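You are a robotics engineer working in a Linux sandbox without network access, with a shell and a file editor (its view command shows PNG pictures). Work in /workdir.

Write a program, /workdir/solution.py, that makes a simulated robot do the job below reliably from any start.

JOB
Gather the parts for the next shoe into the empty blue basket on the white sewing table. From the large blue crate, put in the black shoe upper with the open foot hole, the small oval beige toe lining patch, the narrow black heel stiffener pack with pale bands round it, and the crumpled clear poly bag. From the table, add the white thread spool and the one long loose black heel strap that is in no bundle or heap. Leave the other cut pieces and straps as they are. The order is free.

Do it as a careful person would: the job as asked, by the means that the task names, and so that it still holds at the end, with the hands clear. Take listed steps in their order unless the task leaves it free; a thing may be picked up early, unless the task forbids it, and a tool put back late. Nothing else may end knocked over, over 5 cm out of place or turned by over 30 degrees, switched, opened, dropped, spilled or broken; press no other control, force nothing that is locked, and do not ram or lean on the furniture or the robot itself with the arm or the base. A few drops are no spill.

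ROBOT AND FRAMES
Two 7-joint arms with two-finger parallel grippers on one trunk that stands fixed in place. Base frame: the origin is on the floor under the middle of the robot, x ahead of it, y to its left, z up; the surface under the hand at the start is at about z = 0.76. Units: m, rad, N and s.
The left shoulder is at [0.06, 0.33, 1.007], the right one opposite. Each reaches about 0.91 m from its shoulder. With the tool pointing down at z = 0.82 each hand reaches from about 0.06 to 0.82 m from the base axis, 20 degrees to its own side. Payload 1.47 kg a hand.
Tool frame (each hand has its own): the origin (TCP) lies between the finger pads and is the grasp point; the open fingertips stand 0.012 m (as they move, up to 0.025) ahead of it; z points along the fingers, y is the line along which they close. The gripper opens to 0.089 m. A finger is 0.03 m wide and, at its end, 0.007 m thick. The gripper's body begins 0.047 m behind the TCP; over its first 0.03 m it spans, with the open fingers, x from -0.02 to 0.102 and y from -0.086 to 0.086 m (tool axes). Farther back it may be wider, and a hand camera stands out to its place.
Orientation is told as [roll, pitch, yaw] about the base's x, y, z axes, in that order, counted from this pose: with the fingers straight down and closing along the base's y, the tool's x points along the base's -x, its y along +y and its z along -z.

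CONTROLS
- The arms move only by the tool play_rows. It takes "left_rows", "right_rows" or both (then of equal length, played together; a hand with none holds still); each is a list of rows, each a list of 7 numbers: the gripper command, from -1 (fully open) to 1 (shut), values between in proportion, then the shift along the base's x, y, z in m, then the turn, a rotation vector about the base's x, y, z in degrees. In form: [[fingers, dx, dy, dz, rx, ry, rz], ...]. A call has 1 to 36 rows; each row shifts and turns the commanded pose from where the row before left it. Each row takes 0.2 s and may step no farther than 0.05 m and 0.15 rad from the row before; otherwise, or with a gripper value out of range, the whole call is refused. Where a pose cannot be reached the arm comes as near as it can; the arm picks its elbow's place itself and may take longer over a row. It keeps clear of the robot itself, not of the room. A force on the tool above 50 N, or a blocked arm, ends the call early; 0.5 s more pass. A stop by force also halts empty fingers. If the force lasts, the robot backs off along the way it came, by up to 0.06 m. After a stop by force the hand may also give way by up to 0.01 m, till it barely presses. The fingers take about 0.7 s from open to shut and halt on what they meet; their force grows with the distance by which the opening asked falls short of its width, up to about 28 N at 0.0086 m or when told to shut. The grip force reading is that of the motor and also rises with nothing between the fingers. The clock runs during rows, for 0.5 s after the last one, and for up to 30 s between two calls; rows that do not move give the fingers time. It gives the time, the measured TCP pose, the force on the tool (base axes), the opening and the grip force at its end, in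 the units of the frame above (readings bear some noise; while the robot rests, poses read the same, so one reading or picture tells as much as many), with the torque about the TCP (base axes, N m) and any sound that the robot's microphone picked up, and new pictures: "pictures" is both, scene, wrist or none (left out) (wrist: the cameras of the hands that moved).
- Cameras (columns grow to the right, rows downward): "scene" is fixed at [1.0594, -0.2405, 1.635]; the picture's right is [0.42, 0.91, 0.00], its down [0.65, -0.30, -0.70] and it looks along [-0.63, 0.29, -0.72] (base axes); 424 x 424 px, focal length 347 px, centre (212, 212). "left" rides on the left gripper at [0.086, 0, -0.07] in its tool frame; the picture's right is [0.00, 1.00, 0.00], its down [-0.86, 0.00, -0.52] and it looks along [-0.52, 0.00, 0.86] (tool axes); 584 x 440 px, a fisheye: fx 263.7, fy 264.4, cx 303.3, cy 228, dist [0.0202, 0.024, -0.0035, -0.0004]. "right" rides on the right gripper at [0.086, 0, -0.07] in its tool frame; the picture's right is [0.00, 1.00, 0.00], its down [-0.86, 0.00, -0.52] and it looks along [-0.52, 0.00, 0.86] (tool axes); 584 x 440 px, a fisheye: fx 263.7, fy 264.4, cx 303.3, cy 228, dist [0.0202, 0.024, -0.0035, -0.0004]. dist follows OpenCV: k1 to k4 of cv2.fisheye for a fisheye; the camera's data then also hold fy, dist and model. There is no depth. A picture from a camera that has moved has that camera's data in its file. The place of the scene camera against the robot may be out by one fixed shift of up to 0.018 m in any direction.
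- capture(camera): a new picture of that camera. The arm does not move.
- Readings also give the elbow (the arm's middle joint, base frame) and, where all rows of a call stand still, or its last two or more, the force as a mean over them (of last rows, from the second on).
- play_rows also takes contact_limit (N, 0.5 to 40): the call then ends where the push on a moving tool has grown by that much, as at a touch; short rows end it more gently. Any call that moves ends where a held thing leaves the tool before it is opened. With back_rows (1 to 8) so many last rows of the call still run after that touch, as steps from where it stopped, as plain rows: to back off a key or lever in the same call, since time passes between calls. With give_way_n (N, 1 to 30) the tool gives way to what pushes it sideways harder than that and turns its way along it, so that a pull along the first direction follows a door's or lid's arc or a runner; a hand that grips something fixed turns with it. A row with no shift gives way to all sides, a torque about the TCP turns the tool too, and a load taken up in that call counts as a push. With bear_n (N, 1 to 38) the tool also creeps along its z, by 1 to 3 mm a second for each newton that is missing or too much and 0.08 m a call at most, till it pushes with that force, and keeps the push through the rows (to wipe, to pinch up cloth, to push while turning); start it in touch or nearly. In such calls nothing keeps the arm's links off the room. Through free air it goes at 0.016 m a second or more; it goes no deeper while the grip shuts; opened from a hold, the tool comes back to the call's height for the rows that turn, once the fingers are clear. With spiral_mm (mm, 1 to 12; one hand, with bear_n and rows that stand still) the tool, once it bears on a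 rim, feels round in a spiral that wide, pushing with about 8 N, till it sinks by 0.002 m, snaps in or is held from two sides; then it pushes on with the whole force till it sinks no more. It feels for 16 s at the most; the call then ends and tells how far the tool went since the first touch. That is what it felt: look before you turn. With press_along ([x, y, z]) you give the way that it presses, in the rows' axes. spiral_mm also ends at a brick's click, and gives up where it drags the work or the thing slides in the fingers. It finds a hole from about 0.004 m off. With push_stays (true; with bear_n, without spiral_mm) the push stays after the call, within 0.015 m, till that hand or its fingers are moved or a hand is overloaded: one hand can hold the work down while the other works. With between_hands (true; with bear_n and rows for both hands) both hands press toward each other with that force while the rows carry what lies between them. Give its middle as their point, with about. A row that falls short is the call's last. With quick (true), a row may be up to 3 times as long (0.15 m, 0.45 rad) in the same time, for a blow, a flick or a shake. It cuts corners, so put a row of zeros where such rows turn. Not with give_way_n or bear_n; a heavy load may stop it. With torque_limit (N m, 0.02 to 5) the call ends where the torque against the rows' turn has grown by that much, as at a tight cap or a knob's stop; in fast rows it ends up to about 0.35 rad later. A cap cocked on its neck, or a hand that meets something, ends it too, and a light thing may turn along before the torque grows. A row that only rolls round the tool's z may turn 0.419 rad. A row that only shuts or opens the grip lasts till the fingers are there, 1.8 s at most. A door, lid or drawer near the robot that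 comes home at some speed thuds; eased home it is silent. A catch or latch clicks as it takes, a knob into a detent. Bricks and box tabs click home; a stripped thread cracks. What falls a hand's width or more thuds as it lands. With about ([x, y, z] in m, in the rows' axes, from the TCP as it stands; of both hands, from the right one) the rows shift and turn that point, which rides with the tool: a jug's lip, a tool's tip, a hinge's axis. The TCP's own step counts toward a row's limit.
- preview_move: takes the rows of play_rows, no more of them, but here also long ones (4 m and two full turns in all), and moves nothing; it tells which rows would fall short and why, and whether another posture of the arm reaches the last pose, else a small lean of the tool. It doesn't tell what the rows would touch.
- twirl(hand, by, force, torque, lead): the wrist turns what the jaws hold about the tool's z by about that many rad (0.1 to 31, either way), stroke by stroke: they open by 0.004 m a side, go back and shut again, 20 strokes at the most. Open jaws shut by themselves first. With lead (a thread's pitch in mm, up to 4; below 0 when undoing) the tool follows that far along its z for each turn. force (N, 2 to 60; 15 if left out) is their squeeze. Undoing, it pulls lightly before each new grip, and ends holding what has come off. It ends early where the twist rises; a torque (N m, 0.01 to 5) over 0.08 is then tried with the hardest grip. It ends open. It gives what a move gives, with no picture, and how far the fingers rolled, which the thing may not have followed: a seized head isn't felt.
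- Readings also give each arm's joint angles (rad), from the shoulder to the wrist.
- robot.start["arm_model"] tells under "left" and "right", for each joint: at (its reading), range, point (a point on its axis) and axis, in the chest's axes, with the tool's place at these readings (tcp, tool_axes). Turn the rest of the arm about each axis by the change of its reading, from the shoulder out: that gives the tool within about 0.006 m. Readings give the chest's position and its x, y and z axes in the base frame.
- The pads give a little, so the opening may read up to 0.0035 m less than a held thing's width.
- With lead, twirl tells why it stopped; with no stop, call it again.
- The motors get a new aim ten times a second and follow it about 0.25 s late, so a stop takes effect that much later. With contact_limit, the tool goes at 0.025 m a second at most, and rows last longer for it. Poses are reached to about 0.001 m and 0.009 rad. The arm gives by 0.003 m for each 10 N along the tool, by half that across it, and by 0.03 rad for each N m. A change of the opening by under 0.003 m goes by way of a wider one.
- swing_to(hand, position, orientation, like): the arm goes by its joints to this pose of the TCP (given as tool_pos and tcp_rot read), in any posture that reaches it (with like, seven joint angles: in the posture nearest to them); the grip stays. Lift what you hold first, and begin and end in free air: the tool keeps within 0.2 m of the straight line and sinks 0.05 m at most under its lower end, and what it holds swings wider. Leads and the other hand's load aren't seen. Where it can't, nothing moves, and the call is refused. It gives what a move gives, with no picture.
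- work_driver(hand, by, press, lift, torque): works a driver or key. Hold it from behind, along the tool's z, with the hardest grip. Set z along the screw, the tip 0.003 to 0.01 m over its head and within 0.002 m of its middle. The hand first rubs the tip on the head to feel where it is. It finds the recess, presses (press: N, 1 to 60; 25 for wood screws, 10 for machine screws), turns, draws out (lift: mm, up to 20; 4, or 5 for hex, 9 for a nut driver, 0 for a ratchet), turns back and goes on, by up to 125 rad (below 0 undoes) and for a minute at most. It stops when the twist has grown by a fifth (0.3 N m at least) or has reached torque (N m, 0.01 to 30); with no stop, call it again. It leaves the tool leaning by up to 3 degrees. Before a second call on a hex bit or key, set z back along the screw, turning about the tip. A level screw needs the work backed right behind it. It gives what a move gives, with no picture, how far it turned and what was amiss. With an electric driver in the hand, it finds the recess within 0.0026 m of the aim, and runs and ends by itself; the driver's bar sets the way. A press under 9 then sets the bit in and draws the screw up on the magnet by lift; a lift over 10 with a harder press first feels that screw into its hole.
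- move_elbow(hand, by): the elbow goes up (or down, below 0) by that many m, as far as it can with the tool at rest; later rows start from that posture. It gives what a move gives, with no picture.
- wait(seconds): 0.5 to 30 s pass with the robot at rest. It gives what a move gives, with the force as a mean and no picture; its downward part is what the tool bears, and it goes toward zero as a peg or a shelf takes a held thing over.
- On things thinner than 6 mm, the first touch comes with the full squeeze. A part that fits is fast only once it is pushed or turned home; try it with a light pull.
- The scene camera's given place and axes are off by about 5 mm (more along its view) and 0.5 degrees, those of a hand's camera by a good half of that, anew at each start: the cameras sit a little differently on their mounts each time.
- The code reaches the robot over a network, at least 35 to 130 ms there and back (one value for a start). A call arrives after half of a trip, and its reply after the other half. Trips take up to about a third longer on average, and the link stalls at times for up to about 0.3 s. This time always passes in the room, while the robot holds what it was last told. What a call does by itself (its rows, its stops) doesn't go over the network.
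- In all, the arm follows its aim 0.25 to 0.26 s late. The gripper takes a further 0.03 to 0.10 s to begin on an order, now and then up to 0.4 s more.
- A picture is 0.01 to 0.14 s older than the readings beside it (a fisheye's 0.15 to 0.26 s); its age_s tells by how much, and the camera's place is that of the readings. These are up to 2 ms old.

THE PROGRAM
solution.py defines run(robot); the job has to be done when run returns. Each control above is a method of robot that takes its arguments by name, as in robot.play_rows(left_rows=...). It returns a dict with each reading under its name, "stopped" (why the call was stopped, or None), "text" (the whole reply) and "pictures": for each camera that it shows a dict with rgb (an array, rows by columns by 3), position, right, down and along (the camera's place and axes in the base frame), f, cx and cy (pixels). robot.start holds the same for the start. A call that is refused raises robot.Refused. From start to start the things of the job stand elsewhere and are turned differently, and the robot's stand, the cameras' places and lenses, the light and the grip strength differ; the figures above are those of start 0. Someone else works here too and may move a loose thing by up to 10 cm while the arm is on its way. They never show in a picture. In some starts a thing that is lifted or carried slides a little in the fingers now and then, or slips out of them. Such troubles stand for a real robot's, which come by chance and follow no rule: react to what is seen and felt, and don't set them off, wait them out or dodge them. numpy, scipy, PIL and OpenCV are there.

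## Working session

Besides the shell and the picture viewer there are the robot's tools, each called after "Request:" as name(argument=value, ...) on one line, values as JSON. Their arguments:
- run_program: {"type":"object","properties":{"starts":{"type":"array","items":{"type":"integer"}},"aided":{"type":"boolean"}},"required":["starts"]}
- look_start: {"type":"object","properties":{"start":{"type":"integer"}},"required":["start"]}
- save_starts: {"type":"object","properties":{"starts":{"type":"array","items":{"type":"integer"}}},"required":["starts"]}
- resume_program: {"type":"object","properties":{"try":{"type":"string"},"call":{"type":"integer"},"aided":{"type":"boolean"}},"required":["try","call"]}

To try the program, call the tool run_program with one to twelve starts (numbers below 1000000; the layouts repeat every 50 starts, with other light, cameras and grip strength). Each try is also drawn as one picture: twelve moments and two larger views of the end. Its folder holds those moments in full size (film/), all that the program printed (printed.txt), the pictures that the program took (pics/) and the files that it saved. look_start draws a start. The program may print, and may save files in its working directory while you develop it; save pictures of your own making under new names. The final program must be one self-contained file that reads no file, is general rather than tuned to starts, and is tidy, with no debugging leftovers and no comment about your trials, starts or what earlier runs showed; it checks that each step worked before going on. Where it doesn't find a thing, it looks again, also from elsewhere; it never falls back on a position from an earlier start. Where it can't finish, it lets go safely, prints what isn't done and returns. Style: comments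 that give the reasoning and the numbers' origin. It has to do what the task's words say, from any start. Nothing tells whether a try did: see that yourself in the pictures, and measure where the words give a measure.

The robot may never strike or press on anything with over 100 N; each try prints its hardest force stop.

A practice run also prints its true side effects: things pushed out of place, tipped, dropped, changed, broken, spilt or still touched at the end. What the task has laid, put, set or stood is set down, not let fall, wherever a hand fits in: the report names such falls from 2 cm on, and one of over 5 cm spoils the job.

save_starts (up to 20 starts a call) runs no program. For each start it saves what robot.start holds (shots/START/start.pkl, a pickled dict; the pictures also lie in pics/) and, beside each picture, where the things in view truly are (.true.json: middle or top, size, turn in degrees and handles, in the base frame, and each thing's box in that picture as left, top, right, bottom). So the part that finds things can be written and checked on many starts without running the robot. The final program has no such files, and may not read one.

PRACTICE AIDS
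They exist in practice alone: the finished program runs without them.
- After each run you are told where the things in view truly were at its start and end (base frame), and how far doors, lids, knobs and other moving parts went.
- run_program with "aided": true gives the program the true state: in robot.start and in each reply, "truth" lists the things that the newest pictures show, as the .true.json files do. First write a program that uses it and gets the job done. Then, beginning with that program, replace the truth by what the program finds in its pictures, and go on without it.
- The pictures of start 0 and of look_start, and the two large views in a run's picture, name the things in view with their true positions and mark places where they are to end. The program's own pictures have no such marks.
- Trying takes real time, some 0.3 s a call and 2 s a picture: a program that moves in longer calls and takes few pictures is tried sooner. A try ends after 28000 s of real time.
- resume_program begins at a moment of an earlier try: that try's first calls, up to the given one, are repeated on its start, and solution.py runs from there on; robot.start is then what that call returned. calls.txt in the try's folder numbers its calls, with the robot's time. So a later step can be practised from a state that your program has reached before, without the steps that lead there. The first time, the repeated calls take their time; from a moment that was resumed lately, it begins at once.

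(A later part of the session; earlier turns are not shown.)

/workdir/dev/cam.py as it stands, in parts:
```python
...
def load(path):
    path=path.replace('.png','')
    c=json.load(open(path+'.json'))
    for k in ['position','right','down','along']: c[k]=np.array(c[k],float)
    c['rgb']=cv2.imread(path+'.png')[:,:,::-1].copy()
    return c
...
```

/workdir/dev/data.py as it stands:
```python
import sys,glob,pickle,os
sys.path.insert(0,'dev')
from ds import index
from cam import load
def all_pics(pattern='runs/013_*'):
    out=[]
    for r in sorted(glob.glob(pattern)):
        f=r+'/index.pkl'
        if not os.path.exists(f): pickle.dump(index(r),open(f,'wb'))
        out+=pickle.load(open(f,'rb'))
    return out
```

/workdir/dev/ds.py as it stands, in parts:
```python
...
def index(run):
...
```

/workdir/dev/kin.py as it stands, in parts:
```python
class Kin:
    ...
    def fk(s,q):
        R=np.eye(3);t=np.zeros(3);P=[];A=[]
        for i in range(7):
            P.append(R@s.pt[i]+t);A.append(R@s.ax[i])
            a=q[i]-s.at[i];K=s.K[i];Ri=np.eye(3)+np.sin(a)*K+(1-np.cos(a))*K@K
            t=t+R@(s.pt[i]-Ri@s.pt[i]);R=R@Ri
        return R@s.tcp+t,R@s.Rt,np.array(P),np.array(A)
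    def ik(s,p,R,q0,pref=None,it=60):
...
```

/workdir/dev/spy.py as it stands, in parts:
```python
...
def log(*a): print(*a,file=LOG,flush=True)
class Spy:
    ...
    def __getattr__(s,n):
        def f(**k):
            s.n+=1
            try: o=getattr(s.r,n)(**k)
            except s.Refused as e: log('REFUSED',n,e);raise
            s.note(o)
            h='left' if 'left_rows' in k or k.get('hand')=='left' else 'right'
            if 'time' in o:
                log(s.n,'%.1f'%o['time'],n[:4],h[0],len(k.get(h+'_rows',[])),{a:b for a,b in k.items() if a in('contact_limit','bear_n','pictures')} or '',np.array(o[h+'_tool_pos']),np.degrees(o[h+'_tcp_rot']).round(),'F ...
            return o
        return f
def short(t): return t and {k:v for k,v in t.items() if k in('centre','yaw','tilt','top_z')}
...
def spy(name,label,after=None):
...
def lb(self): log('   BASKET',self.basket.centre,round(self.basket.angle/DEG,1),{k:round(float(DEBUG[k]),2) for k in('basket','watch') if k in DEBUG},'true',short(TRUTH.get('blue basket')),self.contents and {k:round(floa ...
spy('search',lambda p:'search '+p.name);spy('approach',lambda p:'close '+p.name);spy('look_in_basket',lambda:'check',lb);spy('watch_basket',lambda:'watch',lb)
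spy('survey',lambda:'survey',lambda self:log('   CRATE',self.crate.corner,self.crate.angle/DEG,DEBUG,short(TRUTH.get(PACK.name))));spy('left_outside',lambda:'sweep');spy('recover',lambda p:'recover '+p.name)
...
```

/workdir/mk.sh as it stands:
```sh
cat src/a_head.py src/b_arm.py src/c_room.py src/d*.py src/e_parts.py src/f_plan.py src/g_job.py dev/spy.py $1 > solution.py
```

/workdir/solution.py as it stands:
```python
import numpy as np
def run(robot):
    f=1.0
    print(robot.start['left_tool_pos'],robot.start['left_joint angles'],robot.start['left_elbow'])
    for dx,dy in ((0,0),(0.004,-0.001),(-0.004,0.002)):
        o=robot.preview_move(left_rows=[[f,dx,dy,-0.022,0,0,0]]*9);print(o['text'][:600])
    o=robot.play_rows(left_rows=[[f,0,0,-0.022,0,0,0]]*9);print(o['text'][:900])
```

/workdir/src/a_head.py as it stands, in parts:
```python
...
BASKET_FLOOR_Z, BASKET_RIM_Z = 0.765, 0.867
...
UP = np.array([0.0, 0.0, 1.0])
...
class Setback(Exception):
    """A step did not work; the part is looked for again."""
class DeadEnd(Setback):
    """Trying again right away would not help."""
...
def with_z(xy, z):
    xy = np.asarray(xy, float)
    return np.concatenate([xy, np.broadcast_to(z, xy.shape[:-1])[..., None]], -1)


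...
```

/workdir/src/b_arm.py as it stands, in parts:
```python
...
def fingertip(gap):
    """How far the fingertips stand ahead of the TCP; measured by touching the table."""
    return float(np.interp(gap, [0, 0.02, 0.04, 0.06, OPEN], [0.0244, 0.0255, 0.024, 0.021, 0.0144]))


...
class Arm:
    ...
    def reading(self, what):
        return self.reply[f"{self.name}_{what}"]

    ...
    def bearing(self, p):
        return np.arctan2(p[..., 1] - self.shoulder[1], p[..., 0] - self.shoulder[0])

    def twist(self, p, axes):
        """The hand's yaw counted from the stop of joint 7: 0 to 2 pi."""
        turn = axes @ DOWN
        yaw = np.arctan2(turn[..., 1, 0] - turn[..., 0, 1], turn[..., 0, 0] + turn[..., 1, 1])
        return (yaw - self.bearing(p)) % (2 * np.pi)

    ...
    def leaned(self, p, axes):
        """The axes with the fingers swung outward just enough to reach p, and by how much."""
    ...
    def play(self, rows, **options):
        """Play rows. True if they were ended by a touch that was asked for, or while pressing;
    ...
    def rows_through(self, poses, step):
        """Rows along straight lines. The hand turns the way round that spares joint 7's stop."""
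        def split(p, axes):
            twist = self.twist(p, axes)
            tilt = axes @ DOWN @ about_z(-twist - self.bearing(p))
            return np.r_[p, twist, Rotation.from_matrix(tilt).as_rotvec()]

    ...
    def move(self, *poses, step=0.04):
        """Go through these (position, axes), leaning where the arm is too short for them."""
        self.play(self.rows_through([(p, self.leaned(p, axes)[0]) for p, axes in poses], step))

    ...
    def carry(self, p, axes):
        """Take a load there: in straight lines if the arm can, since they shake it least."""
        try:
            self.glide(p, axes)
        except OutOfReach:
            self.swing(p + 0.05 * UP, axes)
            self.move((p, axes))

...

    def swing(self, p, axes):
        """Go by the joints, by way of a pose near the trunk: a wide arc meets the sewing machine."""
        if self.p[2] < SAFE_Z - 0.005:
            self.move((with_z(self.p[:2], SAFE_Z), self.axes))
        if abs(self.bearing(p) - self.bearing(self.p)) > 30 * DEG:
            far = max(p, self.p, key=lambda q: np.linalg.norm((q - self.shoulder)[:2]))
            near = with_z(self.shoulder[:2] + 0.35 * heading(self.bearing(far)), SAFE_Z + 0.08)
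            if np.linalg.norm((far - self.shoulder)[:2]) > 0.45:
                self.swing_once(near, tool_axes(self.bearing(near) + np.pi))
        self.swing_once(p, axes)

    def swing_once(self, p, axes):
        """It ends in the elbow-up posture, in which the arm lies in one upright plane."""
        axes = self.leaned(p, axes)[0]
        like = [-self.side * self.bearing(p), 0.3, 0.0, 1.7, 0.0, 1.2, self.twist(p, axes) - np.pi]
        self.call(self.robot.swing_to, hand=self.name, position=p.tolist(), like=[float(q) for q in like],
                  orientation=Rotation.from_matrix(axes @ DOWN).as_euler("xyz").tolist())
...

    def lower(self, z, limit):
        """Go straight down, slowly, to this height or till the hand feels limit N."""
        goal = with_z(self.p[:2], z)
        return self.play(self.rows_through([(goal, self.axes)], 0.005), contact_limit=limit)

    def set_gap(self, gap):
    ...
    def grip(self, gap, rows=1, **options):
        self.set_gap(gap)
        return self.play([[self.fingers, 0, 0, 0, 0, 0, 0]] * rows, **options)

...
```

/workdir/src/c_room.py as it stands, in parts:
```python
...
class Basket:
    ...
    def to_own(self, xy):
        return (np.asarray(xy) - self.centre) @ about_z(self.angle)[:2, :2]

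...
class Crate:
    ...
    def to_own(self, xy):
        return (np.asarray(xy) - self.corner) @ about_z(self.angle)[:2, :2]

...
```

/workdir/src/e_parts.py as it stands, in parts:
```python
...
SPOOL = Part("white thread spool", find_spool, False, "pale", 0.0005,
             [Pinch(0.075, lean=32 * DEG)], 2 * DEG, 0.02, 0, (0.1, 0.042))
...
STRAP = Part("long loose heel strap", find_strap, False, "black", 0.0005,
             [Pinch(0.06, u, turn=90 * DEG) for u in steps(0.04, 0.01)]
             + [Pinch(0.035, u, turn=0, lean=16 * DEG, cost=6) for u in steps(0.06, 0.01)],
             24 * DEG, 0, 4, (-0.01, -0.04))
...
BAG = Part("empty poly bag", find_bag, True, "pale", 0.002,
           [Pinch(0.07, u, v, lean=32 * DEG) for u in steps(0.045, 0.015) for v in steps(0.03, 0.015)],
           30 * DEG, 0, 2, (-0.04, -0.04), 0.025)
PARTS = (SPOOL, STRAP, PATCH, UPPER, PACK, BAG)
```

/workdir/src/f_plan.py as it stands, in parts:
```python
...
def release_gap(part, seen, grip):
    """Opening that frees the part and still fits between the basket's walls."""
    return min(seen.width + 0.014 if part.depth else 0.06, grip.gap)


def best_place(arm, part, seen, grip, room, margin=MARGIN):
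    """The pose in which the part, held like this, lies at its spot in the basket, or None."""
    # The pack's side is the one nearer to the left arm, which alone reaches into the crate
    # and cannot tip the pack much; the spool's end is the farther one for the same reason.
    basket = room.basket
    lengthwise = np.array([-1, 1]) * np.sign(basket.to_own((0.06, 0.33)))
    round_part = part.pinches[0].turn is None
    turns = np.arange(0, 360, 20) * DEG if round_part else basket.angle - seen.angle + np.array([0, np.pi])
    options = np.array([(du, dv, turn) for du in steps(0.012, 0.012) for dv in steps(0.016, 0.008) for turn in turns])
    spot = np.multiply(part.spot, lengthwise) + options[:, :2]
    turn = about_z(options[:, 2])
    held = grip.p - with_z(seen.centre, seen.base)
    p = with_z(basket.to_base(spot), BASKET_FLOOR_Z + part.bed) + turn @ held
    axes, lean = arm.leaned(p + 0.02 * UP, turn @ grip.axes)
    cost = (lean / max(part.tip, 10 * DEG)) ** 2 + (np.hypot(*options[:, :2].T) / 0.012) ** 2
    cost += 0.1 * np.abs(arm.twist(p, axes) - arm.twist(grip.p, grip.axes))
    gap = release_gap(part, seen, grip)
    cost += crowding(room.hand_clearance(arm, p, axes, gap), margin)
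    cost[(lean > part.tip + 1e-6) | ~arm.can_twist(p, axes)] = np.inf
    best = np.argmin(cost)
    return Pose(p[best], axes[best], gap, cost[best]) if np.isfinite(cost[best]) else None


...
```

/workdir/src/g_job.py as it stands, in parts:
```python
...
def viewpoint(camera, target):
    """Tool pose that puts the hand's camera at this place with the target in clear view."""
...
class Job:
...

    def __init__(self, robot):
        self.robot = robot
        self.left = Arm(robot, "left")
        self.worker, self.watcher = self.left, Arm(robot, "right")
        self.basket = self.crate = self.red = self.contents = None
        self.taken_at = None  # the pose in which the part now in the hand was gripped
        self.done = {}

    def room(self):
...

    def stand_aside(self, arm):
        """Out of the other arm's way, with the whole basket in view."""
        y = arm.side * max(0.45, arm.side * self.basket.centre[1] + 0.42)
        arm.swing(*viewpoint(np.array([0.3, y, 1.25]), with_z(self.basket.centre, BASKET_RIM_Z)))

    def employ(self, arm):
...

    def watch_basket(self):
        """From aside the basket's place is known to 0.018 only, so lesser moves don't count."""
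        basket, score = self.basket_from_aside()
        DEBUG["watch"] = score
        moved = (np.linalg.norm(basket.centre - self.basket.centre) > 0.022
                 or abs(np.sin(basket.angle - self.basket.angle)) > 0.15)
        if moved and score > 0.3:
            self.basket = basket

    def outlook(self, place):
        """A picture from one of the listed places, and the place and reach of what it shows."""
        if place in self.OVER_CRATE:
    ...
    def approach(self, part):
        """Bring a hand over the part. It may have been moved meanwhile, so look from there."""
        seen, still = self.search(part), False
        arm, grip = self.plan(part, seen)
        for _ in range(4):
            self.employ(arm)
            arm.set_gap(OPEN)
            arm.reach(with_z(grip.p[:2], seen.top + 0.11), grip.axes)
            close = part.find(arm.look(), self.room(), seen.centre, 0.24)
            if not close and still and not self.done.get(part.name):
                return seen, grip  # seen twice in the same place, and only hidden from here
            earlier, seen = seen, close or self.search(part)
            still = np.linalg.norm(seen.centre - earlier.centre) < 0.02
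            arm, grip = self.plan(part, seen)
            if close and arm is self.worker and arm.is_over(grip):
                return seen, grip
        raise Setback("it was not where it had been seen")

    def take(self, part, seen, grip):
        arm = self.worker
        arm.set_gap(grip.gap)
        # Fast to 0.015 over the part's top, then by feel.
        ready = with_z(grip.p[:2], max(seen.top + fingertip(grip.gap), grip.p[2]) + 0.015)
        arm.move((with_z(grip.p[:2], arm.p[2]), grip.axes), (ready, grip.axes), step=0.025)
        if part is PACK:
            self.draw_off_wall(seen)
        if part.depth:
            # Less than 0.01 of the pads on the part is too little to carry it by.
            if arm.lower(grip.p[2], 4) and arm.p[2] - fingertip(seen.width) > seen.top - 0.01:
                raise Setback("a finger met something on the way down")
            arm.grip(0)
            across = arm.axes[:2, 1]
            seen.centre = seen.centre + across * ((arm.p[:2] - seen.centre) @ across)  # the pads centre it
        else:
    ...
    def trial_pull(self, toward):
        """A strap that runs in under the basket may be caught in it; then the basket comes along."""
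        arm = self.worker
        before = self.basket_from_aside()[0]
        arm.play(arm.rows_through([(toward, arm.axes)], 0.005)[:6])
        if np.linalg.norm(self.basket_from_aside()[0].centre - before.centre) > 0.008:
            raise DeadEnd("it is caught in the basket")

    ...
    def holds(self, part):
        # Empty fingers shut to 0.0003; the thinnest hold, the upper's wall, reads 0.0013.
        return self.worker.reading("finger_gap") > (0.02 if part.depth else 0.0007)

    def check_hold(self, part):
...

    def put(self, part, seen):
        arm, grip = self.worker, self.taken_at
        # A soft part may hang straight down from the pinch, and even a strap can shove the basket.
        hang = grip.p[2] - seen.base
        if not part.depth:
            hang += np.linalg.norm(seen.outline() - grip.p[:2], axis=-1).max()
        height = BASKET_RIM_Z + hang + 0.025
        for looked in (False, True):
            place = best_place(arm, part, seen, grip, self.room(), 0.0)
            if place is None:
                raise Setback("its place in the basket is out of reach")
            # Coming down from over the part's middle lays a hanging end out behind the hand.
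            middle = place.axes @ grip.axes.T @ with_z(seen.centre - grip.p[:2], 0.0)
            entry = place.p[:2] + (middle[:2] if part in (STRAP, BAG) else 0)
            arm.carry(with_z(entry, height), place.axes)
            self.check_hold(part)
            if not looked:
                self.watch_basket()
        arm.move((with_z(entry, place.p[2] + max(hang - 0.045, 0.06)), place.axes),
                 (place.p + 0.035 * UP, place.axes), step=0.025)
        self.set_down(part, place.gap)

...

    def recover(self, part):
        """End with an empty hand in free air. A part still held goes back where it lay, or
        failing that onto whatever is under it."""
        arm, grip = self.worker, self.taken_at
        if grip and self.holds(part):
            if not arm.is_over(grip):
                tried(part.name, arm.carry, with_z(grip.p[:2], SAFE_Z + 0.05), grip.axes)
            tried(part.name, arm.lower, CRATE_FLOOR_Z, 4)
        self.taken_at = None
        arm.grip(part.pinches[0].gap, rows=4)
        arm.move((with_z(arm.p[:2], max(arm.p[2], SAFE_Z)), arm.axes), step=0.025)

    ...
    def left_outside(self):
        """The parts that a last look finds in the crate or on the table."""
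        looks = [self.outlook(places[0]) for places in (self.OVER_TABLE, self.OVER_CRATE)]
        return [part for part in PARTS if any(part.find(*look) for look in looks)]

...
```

```bash
cd /workdir && cat > dev/t9.py <<'EOF'
exec(open('dev/env.py').read())
from scipy.spatial.transform import Rotation as Rot
exec(open('dev/kin.py').read())
st=pickle.load(open('shots/0/start.pkl','rb'))
np.set_printoptions(precision=2,suppress=True,linewidth=200)
for hand,side in (('right',-1),('left',1)):
    K=Kin(st,hand);print(hand,K.lo,K.hi)
    for b in ((0.35,-0.16),(0.45,0.05),(0.33,-0.35)):
      for cx,ymin,dy,z in ((0.3,0.45,0.42,1.25),(0.33,0.55,0.42,1.2)):
        y=side*max(ymin,side*b[1]+dy)
        p,R=viewpoint(np.array([cx,y,z]),with_z(np.array(b),BASKET_RIM_Z))
        print(' basket',b,'tcp',p)
        for q3 in (-0.8,-0.4,0,0.4):
            best=None
            for q7 in (-1,1):
              for q1 in (-0.5,0.3):
                q,e=K.ik(p,R,[q1,0,q3,1.5,0,2,q7],q3,it=100)
                if best is None or e<best[1]-1e-4: best=(q,e)
            q,e=best;print('    q',q,'e %.3f'%e,'elbow',K.fk(q)[2][3])
EOF
python3 dev/t9.py
```

```text
right [-3.05 -2.02 -3.05 -0.05 -3.05 -1.66 -3.05] [3.05 2.06 3.05 3.16 3.05 3.11 3.05]
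 basket (0.35, -0.16) tcp [ 0.31 -0.47  1.22]
    q [ 0.45 -0.59 -0.77  1.66  0.04  1.98  1.48] e 0.000 elbow [-0.04 -0.42  1.27]
    q [-0.25 -0.36 -0.41  1.64  0.26  2.03  1.16] e 0.000 elbow [-0.   -0.34  1.3 ]
    q [-0.82 -0.31 -0.01  1.63  0.37  2.09  1.  ] e 0.000 elbow [ 0.03 -0.3   1.3 ]
    q [-1.37 -0.34  0.38  1.61  0.47  2.16  0.85] e 0.000 elbow [ 0.07 -0.27  1.3 ]
 basket (0.35, -0.16) tcp [ 0.34 -0.47  1.18]
    q [ 0.36 -0.5  -0.81  1.76  0.13  1.89  1.3 ] e 0.000 elbow [-0.03 -0.4   1.28]
    q [-0.26 -0.31 -0.41  1.75  0.31  1.95  1.05] e 0.000 elbow [ 0.01 -0.34  1.3 ]
    q [-0.78 -0.28 -0.01  1.74  0.39  2.01  0.93] e 0.000 elbow [ 0.04 -0.31  1.3 ]
    q [-1.29 -0.3   0.38  1.72  0.47  2.06  0.82] e 0.000 elbow [ 0.07 -0.29  1.3 ]
 basket (0.45, 0.05) tcp [ 0.33 -0.34  1.23]
    q [ 0.85 -0.94 -0.6   1.91 -0.06  1.72  2.22] e 0.000 elbow [-0.06 -0.51  1.22]
    q [ 0.25 -0.68 -0.43  1.9   0.27  1.76  1.83] e 0.000 elbow [-0.08 -0.39  1.26]
    q [-0.49 -0.57 -0.05  1.86  0.53  1.93  1.5 ] e 0.000 elbow [-0.04 -0.28  1.28]
    q [-1.21 -0.61  0.32  1.82  0.73  2.15  1.23] e 0.000 elbow [ 0.03 -0.2   1.28]
 basket (0.45, 0.05) tcp [ 0.35 -0.44  1.2 ]
    q [ 0.41 -0.57 -0.83  1.81  0.26  1.82  1.51] e 0.000 elbow [-0.04 -0.42  1.27]
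    q [-0.28 -0.33 -0.42  1.78  0.49  1.95  1.23] e 0.000 elbow [ 0.01 -0.34  1.3 ]
    q [-0.81 -0.29 -0.02  1.77  0.59  2.03  1.11] e 0.000 elbow [ 0.04 -0.31  1.3 ]
    q [-1.33 -0.32  0.37  1.75  0.67  2.12  1.  ] e 0.000 elbow [ 0.07 -0.28  1.3 ]
 basket (0.33, -0.35) tcp [ 0.31 -0.66  1.22]
    q [-0.63  0.38 -0.77  0.85  0.52  2.38  0.54] e 0.000 elbow [ 0.15 -0.44  1.27]
    q [-0.85  0.32 -0.38  0.87  0.4   2.34  0.63] e 0.000 elbow [ 0.14 -0.45  1.27]
    q [-1.11  0.31  0.01  0.88  0.29  2.31  0.71] e 0.000 elbow [ 0.12 -0.45  1.27]
    q [-1.36  0.32  0.41  0.89  0.19  2.29  0.79] e 0.000 elbow [ 0.11 -0.46  1.27]
 basket (0.33, -0.35) tcp [ 0.33 -0.66  1.18]
    q [-0.56  0.39 -0.77  0.99  0.51  2.31  0.48] e 0.000 elbow [ 0.17 -0.44  1.26]
    q [-0.79  0.33 -0.38  1.01  0.4   2.26  0.57] e 0.000 elbow [ 0.15 -0.44  1.27]
    q [-1.06  0.31  0.01  1.02  0.3   2.23  0.65] e 0.000 elbow [ 0.13 -0.45  1.27]
    q [-1.34  0.33  0.41  1.03  0.2   2.2   0.73] e 0.000 elbow [ 0.11 -0.46  1.27]
left [-3.05 -2.02 -3.05 -0.05 -3.05 -1.66 -3.05] [3.05 2.06 3.05 3.16 3.05 3.11 3.05]
 basket (0.35, -0.16) tcp [0.31 0.34 1.24]
    q [ 0.84 -0.92 -0.64  1.87  0.06  1.81  2.02] e 0.000 elbow [-0.06  0.51  1.22]
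    q [ 0.17 -0.63 -0.44  1.85  0.38  1.92  1.59] e 0.000 elbow [-0.07  0.37  1.27]
    q [-0.58 -0.52 -0.04  1.81  0.59  2.1   1.28] e 0.000 elbow [-0.02  0.28  1.29]
    q [-1.28 -0.56  0.34  1.76  0.74  2.31  1.02] e 0.000 elbow [0.04 0.21 1.28]
 basket (0.35, -0.16) tcp [0.33 0.44 1.21]
    q [ 0.28 -0.42 -0.84  1.73  0.38  2.01  1.25] e 0.000 elbow [-0.01  0.39  1.29]
    q [-0.34 -0.26 -0.42  1.71  0.52  2.11  1.05] e 0.000 elbow [0.03 0.34 1.3 ]
    q [-0.84 -0.23 -0.01  1.69  0.58  2.18  0.96] e 0.000 elbow [0.05 0.32 1.3 ]
    q [-1.33 -0.25  0.38  1.68  0.63  2.24  0.87] e 0.000 elbow [0.07 0.3  1.3 ]
 basket (0.45, 0.05) tcp [0.34 0.37 1.23]
    q [ 0.81 -0.9  -0.61  1.89 -0.11  1.75  2.2 ] e 0.000 elbow [-0.06  0.5   1.22]
    q [ 0.21 -0.65 -0.42  1.88  0.2   1.77  1.82] e 0.000 elbow [-0.07  0.38  1.27]
    q [-0.51 -0.55 -0.04  1.85  0.46  1.9   1.51] e 0.000 elbow [-0.04  0.28  1.28]
    q [-1.2  -0.6   0.33  1.82  0.65  2.08  1.25] e 0.000 elbow [0.03 0.21 1.28]
 basket (0.45, 0.05) tcp [0.36 0.44 1.19]
    q [ 0.47 -0.63 -0.81  1.84  0.16  1.76  1.6 ] e 0.000 elbow [-0.05  0.43  1.27]
    q [-0.21 -0.38 -0.42  1.82  0.42  1.87  1.29] e 0.000 elbow [-0.01  0.34  1.3 ]
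    q [-0.76 -0.33 -0.02  1.8   0.53  1.95  1.15] e 0.000 elbow [0.03 0.3  1.3 ]
    q [-1.3  -0.36  0.37  1.78  0.63  2.05  1.03] e 0.000 elbow [0.06 0.27 1.3 ]
 basket (0.33, -0.35) tcp [0.3  0.34 1.25]
    q [ 0.8  -0.91 -0.68  1.86  0.17  1.82  1.94] e 0.000 elbow [-0.06  0.5   1.22]
    q [ 0.06 -0.57 -0.45  1.82  0.51  2.01  1.49] e 0.000 elbow [-0.06  0.36  1.28]
    q [-0.67 -0.47 -0.04  1.77  0.68  2.2   1.22] e 0.000 elbow [-0.01  0.28  1.29]
    q [-1.34 -0.51  0.35  1.73  0.8   2.41  1.  ] e 0.000 elbow [0.05 0.23 1.29]
 basket (0.33, -0.35) tcp [0.33 0.44 1.21]
    q [ 0.16 -0.31 -0.83  1.68  0.5   2.12  1.15] e 0.000 elbow [0.01 0.38 1.3 ]
    q [-0.4  -0.2  -0.41  1.66  0.59  2.2   1.01] e 0.000 elbow [0.04 0.35 1.3 ]
    q [-0.88 -0.18 -0.01  1.65  0.63  2.26  0.94] e 0.000 elbow [0.06 0.33 1.3 ]
    q [-1.35 -0.19  0.39  1.64  0.67  2.31  0.87] e 0.000 elbow [0.08 0.32 1.3 ]
```

```bash
cd /workdir && cp -r src src_028 && python3 - <<'EOF'
import re
def sub(f,a,b):
    s=open(f).read();assert s.count(a)==1,(f,a,s.count(a));open(f,'w').write(s.replace(a,b))
f='src/b_arm.py'
sub(f,'''    def swing(self, p, axes):
''','''    def swing(self, p, axes, like=None):
''')
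sub(f,'''        self.swing_once(p, axes)

    def swing_once(self, p, axes):
        """It ends in the elbow-up posture, in which the arm lies in one upright plane."""
        axes = self.leaned(p, axes)[0]
        like = [-self.side * self.bearing(p), 0.3, 0.0, 1.7, 0.0, 1.2, self.twist(p, axes) - np.pi]
''','''        self.swing_once(p, axes, like)

    def swing_once(self, p, axes, like=None):
        """Unless told otherwise it ends elbow up, with the whole arm in one upright plane."""
        axes = self.leaned(p, axes)[0]
        like = like or (-self.side * self.bearing(p), 0.3, 0.0, 1.7, 0.0, 1.2, self.twist(p, axes) - np.pi)
''')
sub(f,'''    def lower(self, z, limit):
        """Go straight down, slowly, to this height or till the hand feels limit N."""
        goal = with_z(self.p[:2], z)
        return self.play(self.rows_through([(goal, self.axes)], 0.005), contact_limit=limit)
''','''    def feel(self, *poses, limit):
        """Go slowly through these poses. True if the hand felt limit N and stopped there."""
        return self.play(self.rows_through(poses, 0.005), contact_limit=limit)

    def lower(self, z, limit):
        return self.feel((with_z(self.p[:2], z), self.axes), limit=limit)
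''')
f='src/g_job.py'
sub(f,'''
    def __init__(self, robot):
        self.robot = robot
        self.left''','''    # Joint angles with the elbow behind the shoulder, where the other arm's wrist never comes.
    TUCKED = (-0.3, -0.35, -0.4, 1.65, 0.3, 2.0, 1.2)

    def __init__(self, robot):
        self.robot = robot
        self.left''')
sub(f,"with_z(self.basket.centre, BASKET_RIM_Z)))\n","with_z(self.basket.centre, BASKET_RIM_Z)), self.TUCKED)\n")
sub(f,'''    def watch_basket(self):
        """From aside the basket's place is known to 0.018 only, so lesser moves don't count."""
''','''    def basket_has_moved(self):
        """From aside the basket's place is known to 0.018 only, so lesser moves don't count."""
''')
sub(f,'''        if moved and score > 0.3:
            self.basket = basket
''','''        if moved and score > 0.3:
            self.basket = basket
            return True
        return False
''')
sub(f,'''        # Empty fingers shut to 0.0003; the thinnest hold, the upper's wall, reads 0.0013.
        return self.worker.reading("finger_gap") > (0.02 if part.depth else 0.0007)
''','''        # Empty fingers shut to 0.0003; the thinnest hold, the upper's wall, reads 0.0013, and a
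        # spool that has slid down to its core 0.017.
        return self.worker.reading("finger_gap") > (0.01 if part.depth else 0.0007)
''')
s=open(f).read()
a=s.index("        for looked in (False, True):");b=s.index("    def recover(")
s=s[:a]+'''        for _ in range(4):
            place = best_place(arm, part, seen, grip, self.room(), 0.0)
            if place is None:
                raise Setback("its place in the basket is out of reach")
            # Coming down from over the part's middle lays a hanging end out behind the hand.
            middle = place.axes @ grip.axes.T @ with_z(seen.centre - grip.p[:2], 0.0)
            entry = place.p[:2] + (middle[:2] if part in (STRAP, BAG) else 0)
            arm.carry(with_z(entry, height), place.axes)
            self.check_hold(part)
            if self.basket_has_moved():
                continue
            # All by feel: the part may have slid in the fingers, or the basket from under it.
            way = with_z(entry, place.p[2] + max(hang - 0.045, 0.06)), place.p + 0.025 * UP
            if not arm.feel(*((p, arm.leaned(p, place.axes)[0]) for p in way), limit=4):
                arm.lower(BASKET_FLOOR_Z, 2 if part is SPOOL else 4)  # a soft part's hanging ends push back a little
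            self.check_hold(part)
            if not self.basket_has_moved():
                return self.let_go(part, place.gap)
        raise Setback("the basket does not stay in its place")

    def let_go(self, part, gap):
        arm = self.worker
        if not part.depth:
            arm.move((arm.p + 0.003 * UP, arm.axes))  # so that the opening fingers drag nothing
        arm.grip(gap, rows=4)
        self.taken_at = None
        arm.move((arm.p + 0.04 * UP, arm.axes), (arm.p + 0.075 * UP, arm.axes), step=0.015)

'''+s[b:]
open(f,'w').write(s)
sub(f,'''            raise DeadEnd("it is caught in the basket")''','''            self.stuck.add(STRAP.name)
            raise DeadEnd("it is caught in the basket")''')
sub(f,'''        self.done = {}
''','''        self.done, self.stuck = {}, set()
''')
sub(f,"return [part for part in PARTS if any(part.find(*look) for look in looks)]","return [part for part in PARTS if part.name not in self.stuck and any(part.find(*look) for look in looks)]")
f='src/f_plan.py'
sub(f,'''    gap = release_gap(part, seen, grip)
''','''    if part is BAG:  # film pinched between a fingertip and the hard pack gives a jolt of 50 N
        tips = basket.to_own((p + fingertip(0) * axes[..., 2])[:, :2]) * lengthwise
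        cost += 4 * (tips[:, 1] > -0.025)
    gap = release_gap(part, seen, grip)
''')
f='dev/spy.py'
sub(f,"spy('watch_basket',lambda:'watch',lb)","spy('basket_has_moved',lambda:'watch',lb)")
sub(f,"            return o\n        return f","            if 'out of reach' in o['text']: log('   SHORT',[l for l in o['text'].split('\\n') if 'out of reach' in l][0][:200])\n            return o\n        return f")
EOF
sh mk.sh && cat dev/smoke.py | head -40 && timeout 500 python3 dev/smoke.py runs/018_start55 2>&1 | tail -12
```

```text
"replays pictures of an earlier run to a fake robot: catches plain errors only"
import sys,os,pickle,runpy,glob
sys.path.insert(0,'/workdir/dev')
import numpy as np,cam
from data import all_pics
from scipy.spatial.transform import Rotation as R
run=sys.argv[1] if len(sys.argv)>1 else 'runs/013_start102';k=int(run.split('start')[1])%50
A=[(os.path.abspath(p),l) for p,l,t in all_pics(run) if 'scene' not in p];D={p:cam.load(p) for p,l in A}
class Fake:
    class Refused(Exception): pass
    def __init__(s):
        s.start=pickle.load(open(f'shots/{k}/start.pkl','rb'));s.r={a:b for a,b in s.start.items() if a!='pictures'};s.r.update(stopped=None,text='')
    def pic(s,h):
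        ax=R.from_euler('xyz',s.r[h+'_tcp_rot']).as_matrix()@np.diag([-1,1,-1]);c=s.r[h+'_tool_pos']+ax@(0.086,0,-0.07);lab=G['LABEL'][0] if 'LABEL' in G else ''
        p=min(A,key=lambda a:np.linalg.norm(D[a[0]]['position']-c)+(0 if a[1].startswith(lab) else 0.1))[0];return {h:dict(D[p],dist=np.array(D[p]['dist']))}
    def play_rows(s,left_rows=None,right_rows=None,pictures=None,**o):
        for h,rows in (('left',left_rows),('right',right_rows)):
            for r in rows or []:
                assert np.linalg.norm(r[1:4])<=0.05 and np.linalg.norm(r[4:])<=8.59 and abs(r[0])<=1 and len(rows)<=36,r
                s.r[h+'_tool_pos']=np.add(s.r[h+'_tool_pos'],r[1:4]);s.r[h+'_tcp_rot']=(R.from_rotvec(r[4:],degrees=True)*R.from_euler('xyz',s.r[h+'_tcp_rot'])).as_euler('xyz');s.r[h+'_finger_gap']=max(0.03,(1-r[0])*0.0445);hh=h
        return dict(s.r,pictures=s.pic(hh) if pictures else {})
    def swing_to(s,hand,position,orientation,like):
        s.r[hand+'_tool_pos']=np.array(position);s.r[hand+'_tcp_rot']=orientation;return dict(s.r)
f=Fake();os.makedirs('/tmp/smoke',exist_ok=True);os.chdir('/tmp/smoke');G={'__name__':'sol'};exec(compile(open('/workdir/solution.py').read(),'solution.py','exec'),G);G['run'](f)
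long loose heel strap: its place in the basket is out of reach
long loose heel strap: its place in the basket is out of reach
long loose heel strap: its place in the basket is out of reach
long loose heel strap: its place in the basket is out of reach
toe lining patch: its place in the basket is out of reach
shoe upper: its place in the basket is out of reach
shoe upper: its place in the basket is out of reach
shoe upper: its place in the basket is out of reach
shoe upper: its place in the basket is out of reach
Not seen in the basket: long loose heel strap, shoe upper, black heel stiffener pack, empty poly bag
wall 68
```

```bash
cd /workdir && python3 - <<'EOF'
def sub(f,a,b):
    s=open(f).read();assert s.count(a)==1,(f,a,s.count(a));open(f,'w').write(s.replace(a,b))
sub('src/g_job.py','''            if not self.basket_has_moved():
                return self.let_go(part, place.gap)
''','''            if self.basket_has_moved():
                continue
            if arm.p[2] > place.p[2] + 0.07:  # nothing in the basket is that high
                raise Setback("it met the basket's rim")
            return self.let_go(part, place.gap)
''')
EOF
sh mk.sh && python3 -c "import ast;ast.parse(open('solution.py').read())"
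```

```text
(no output)
```

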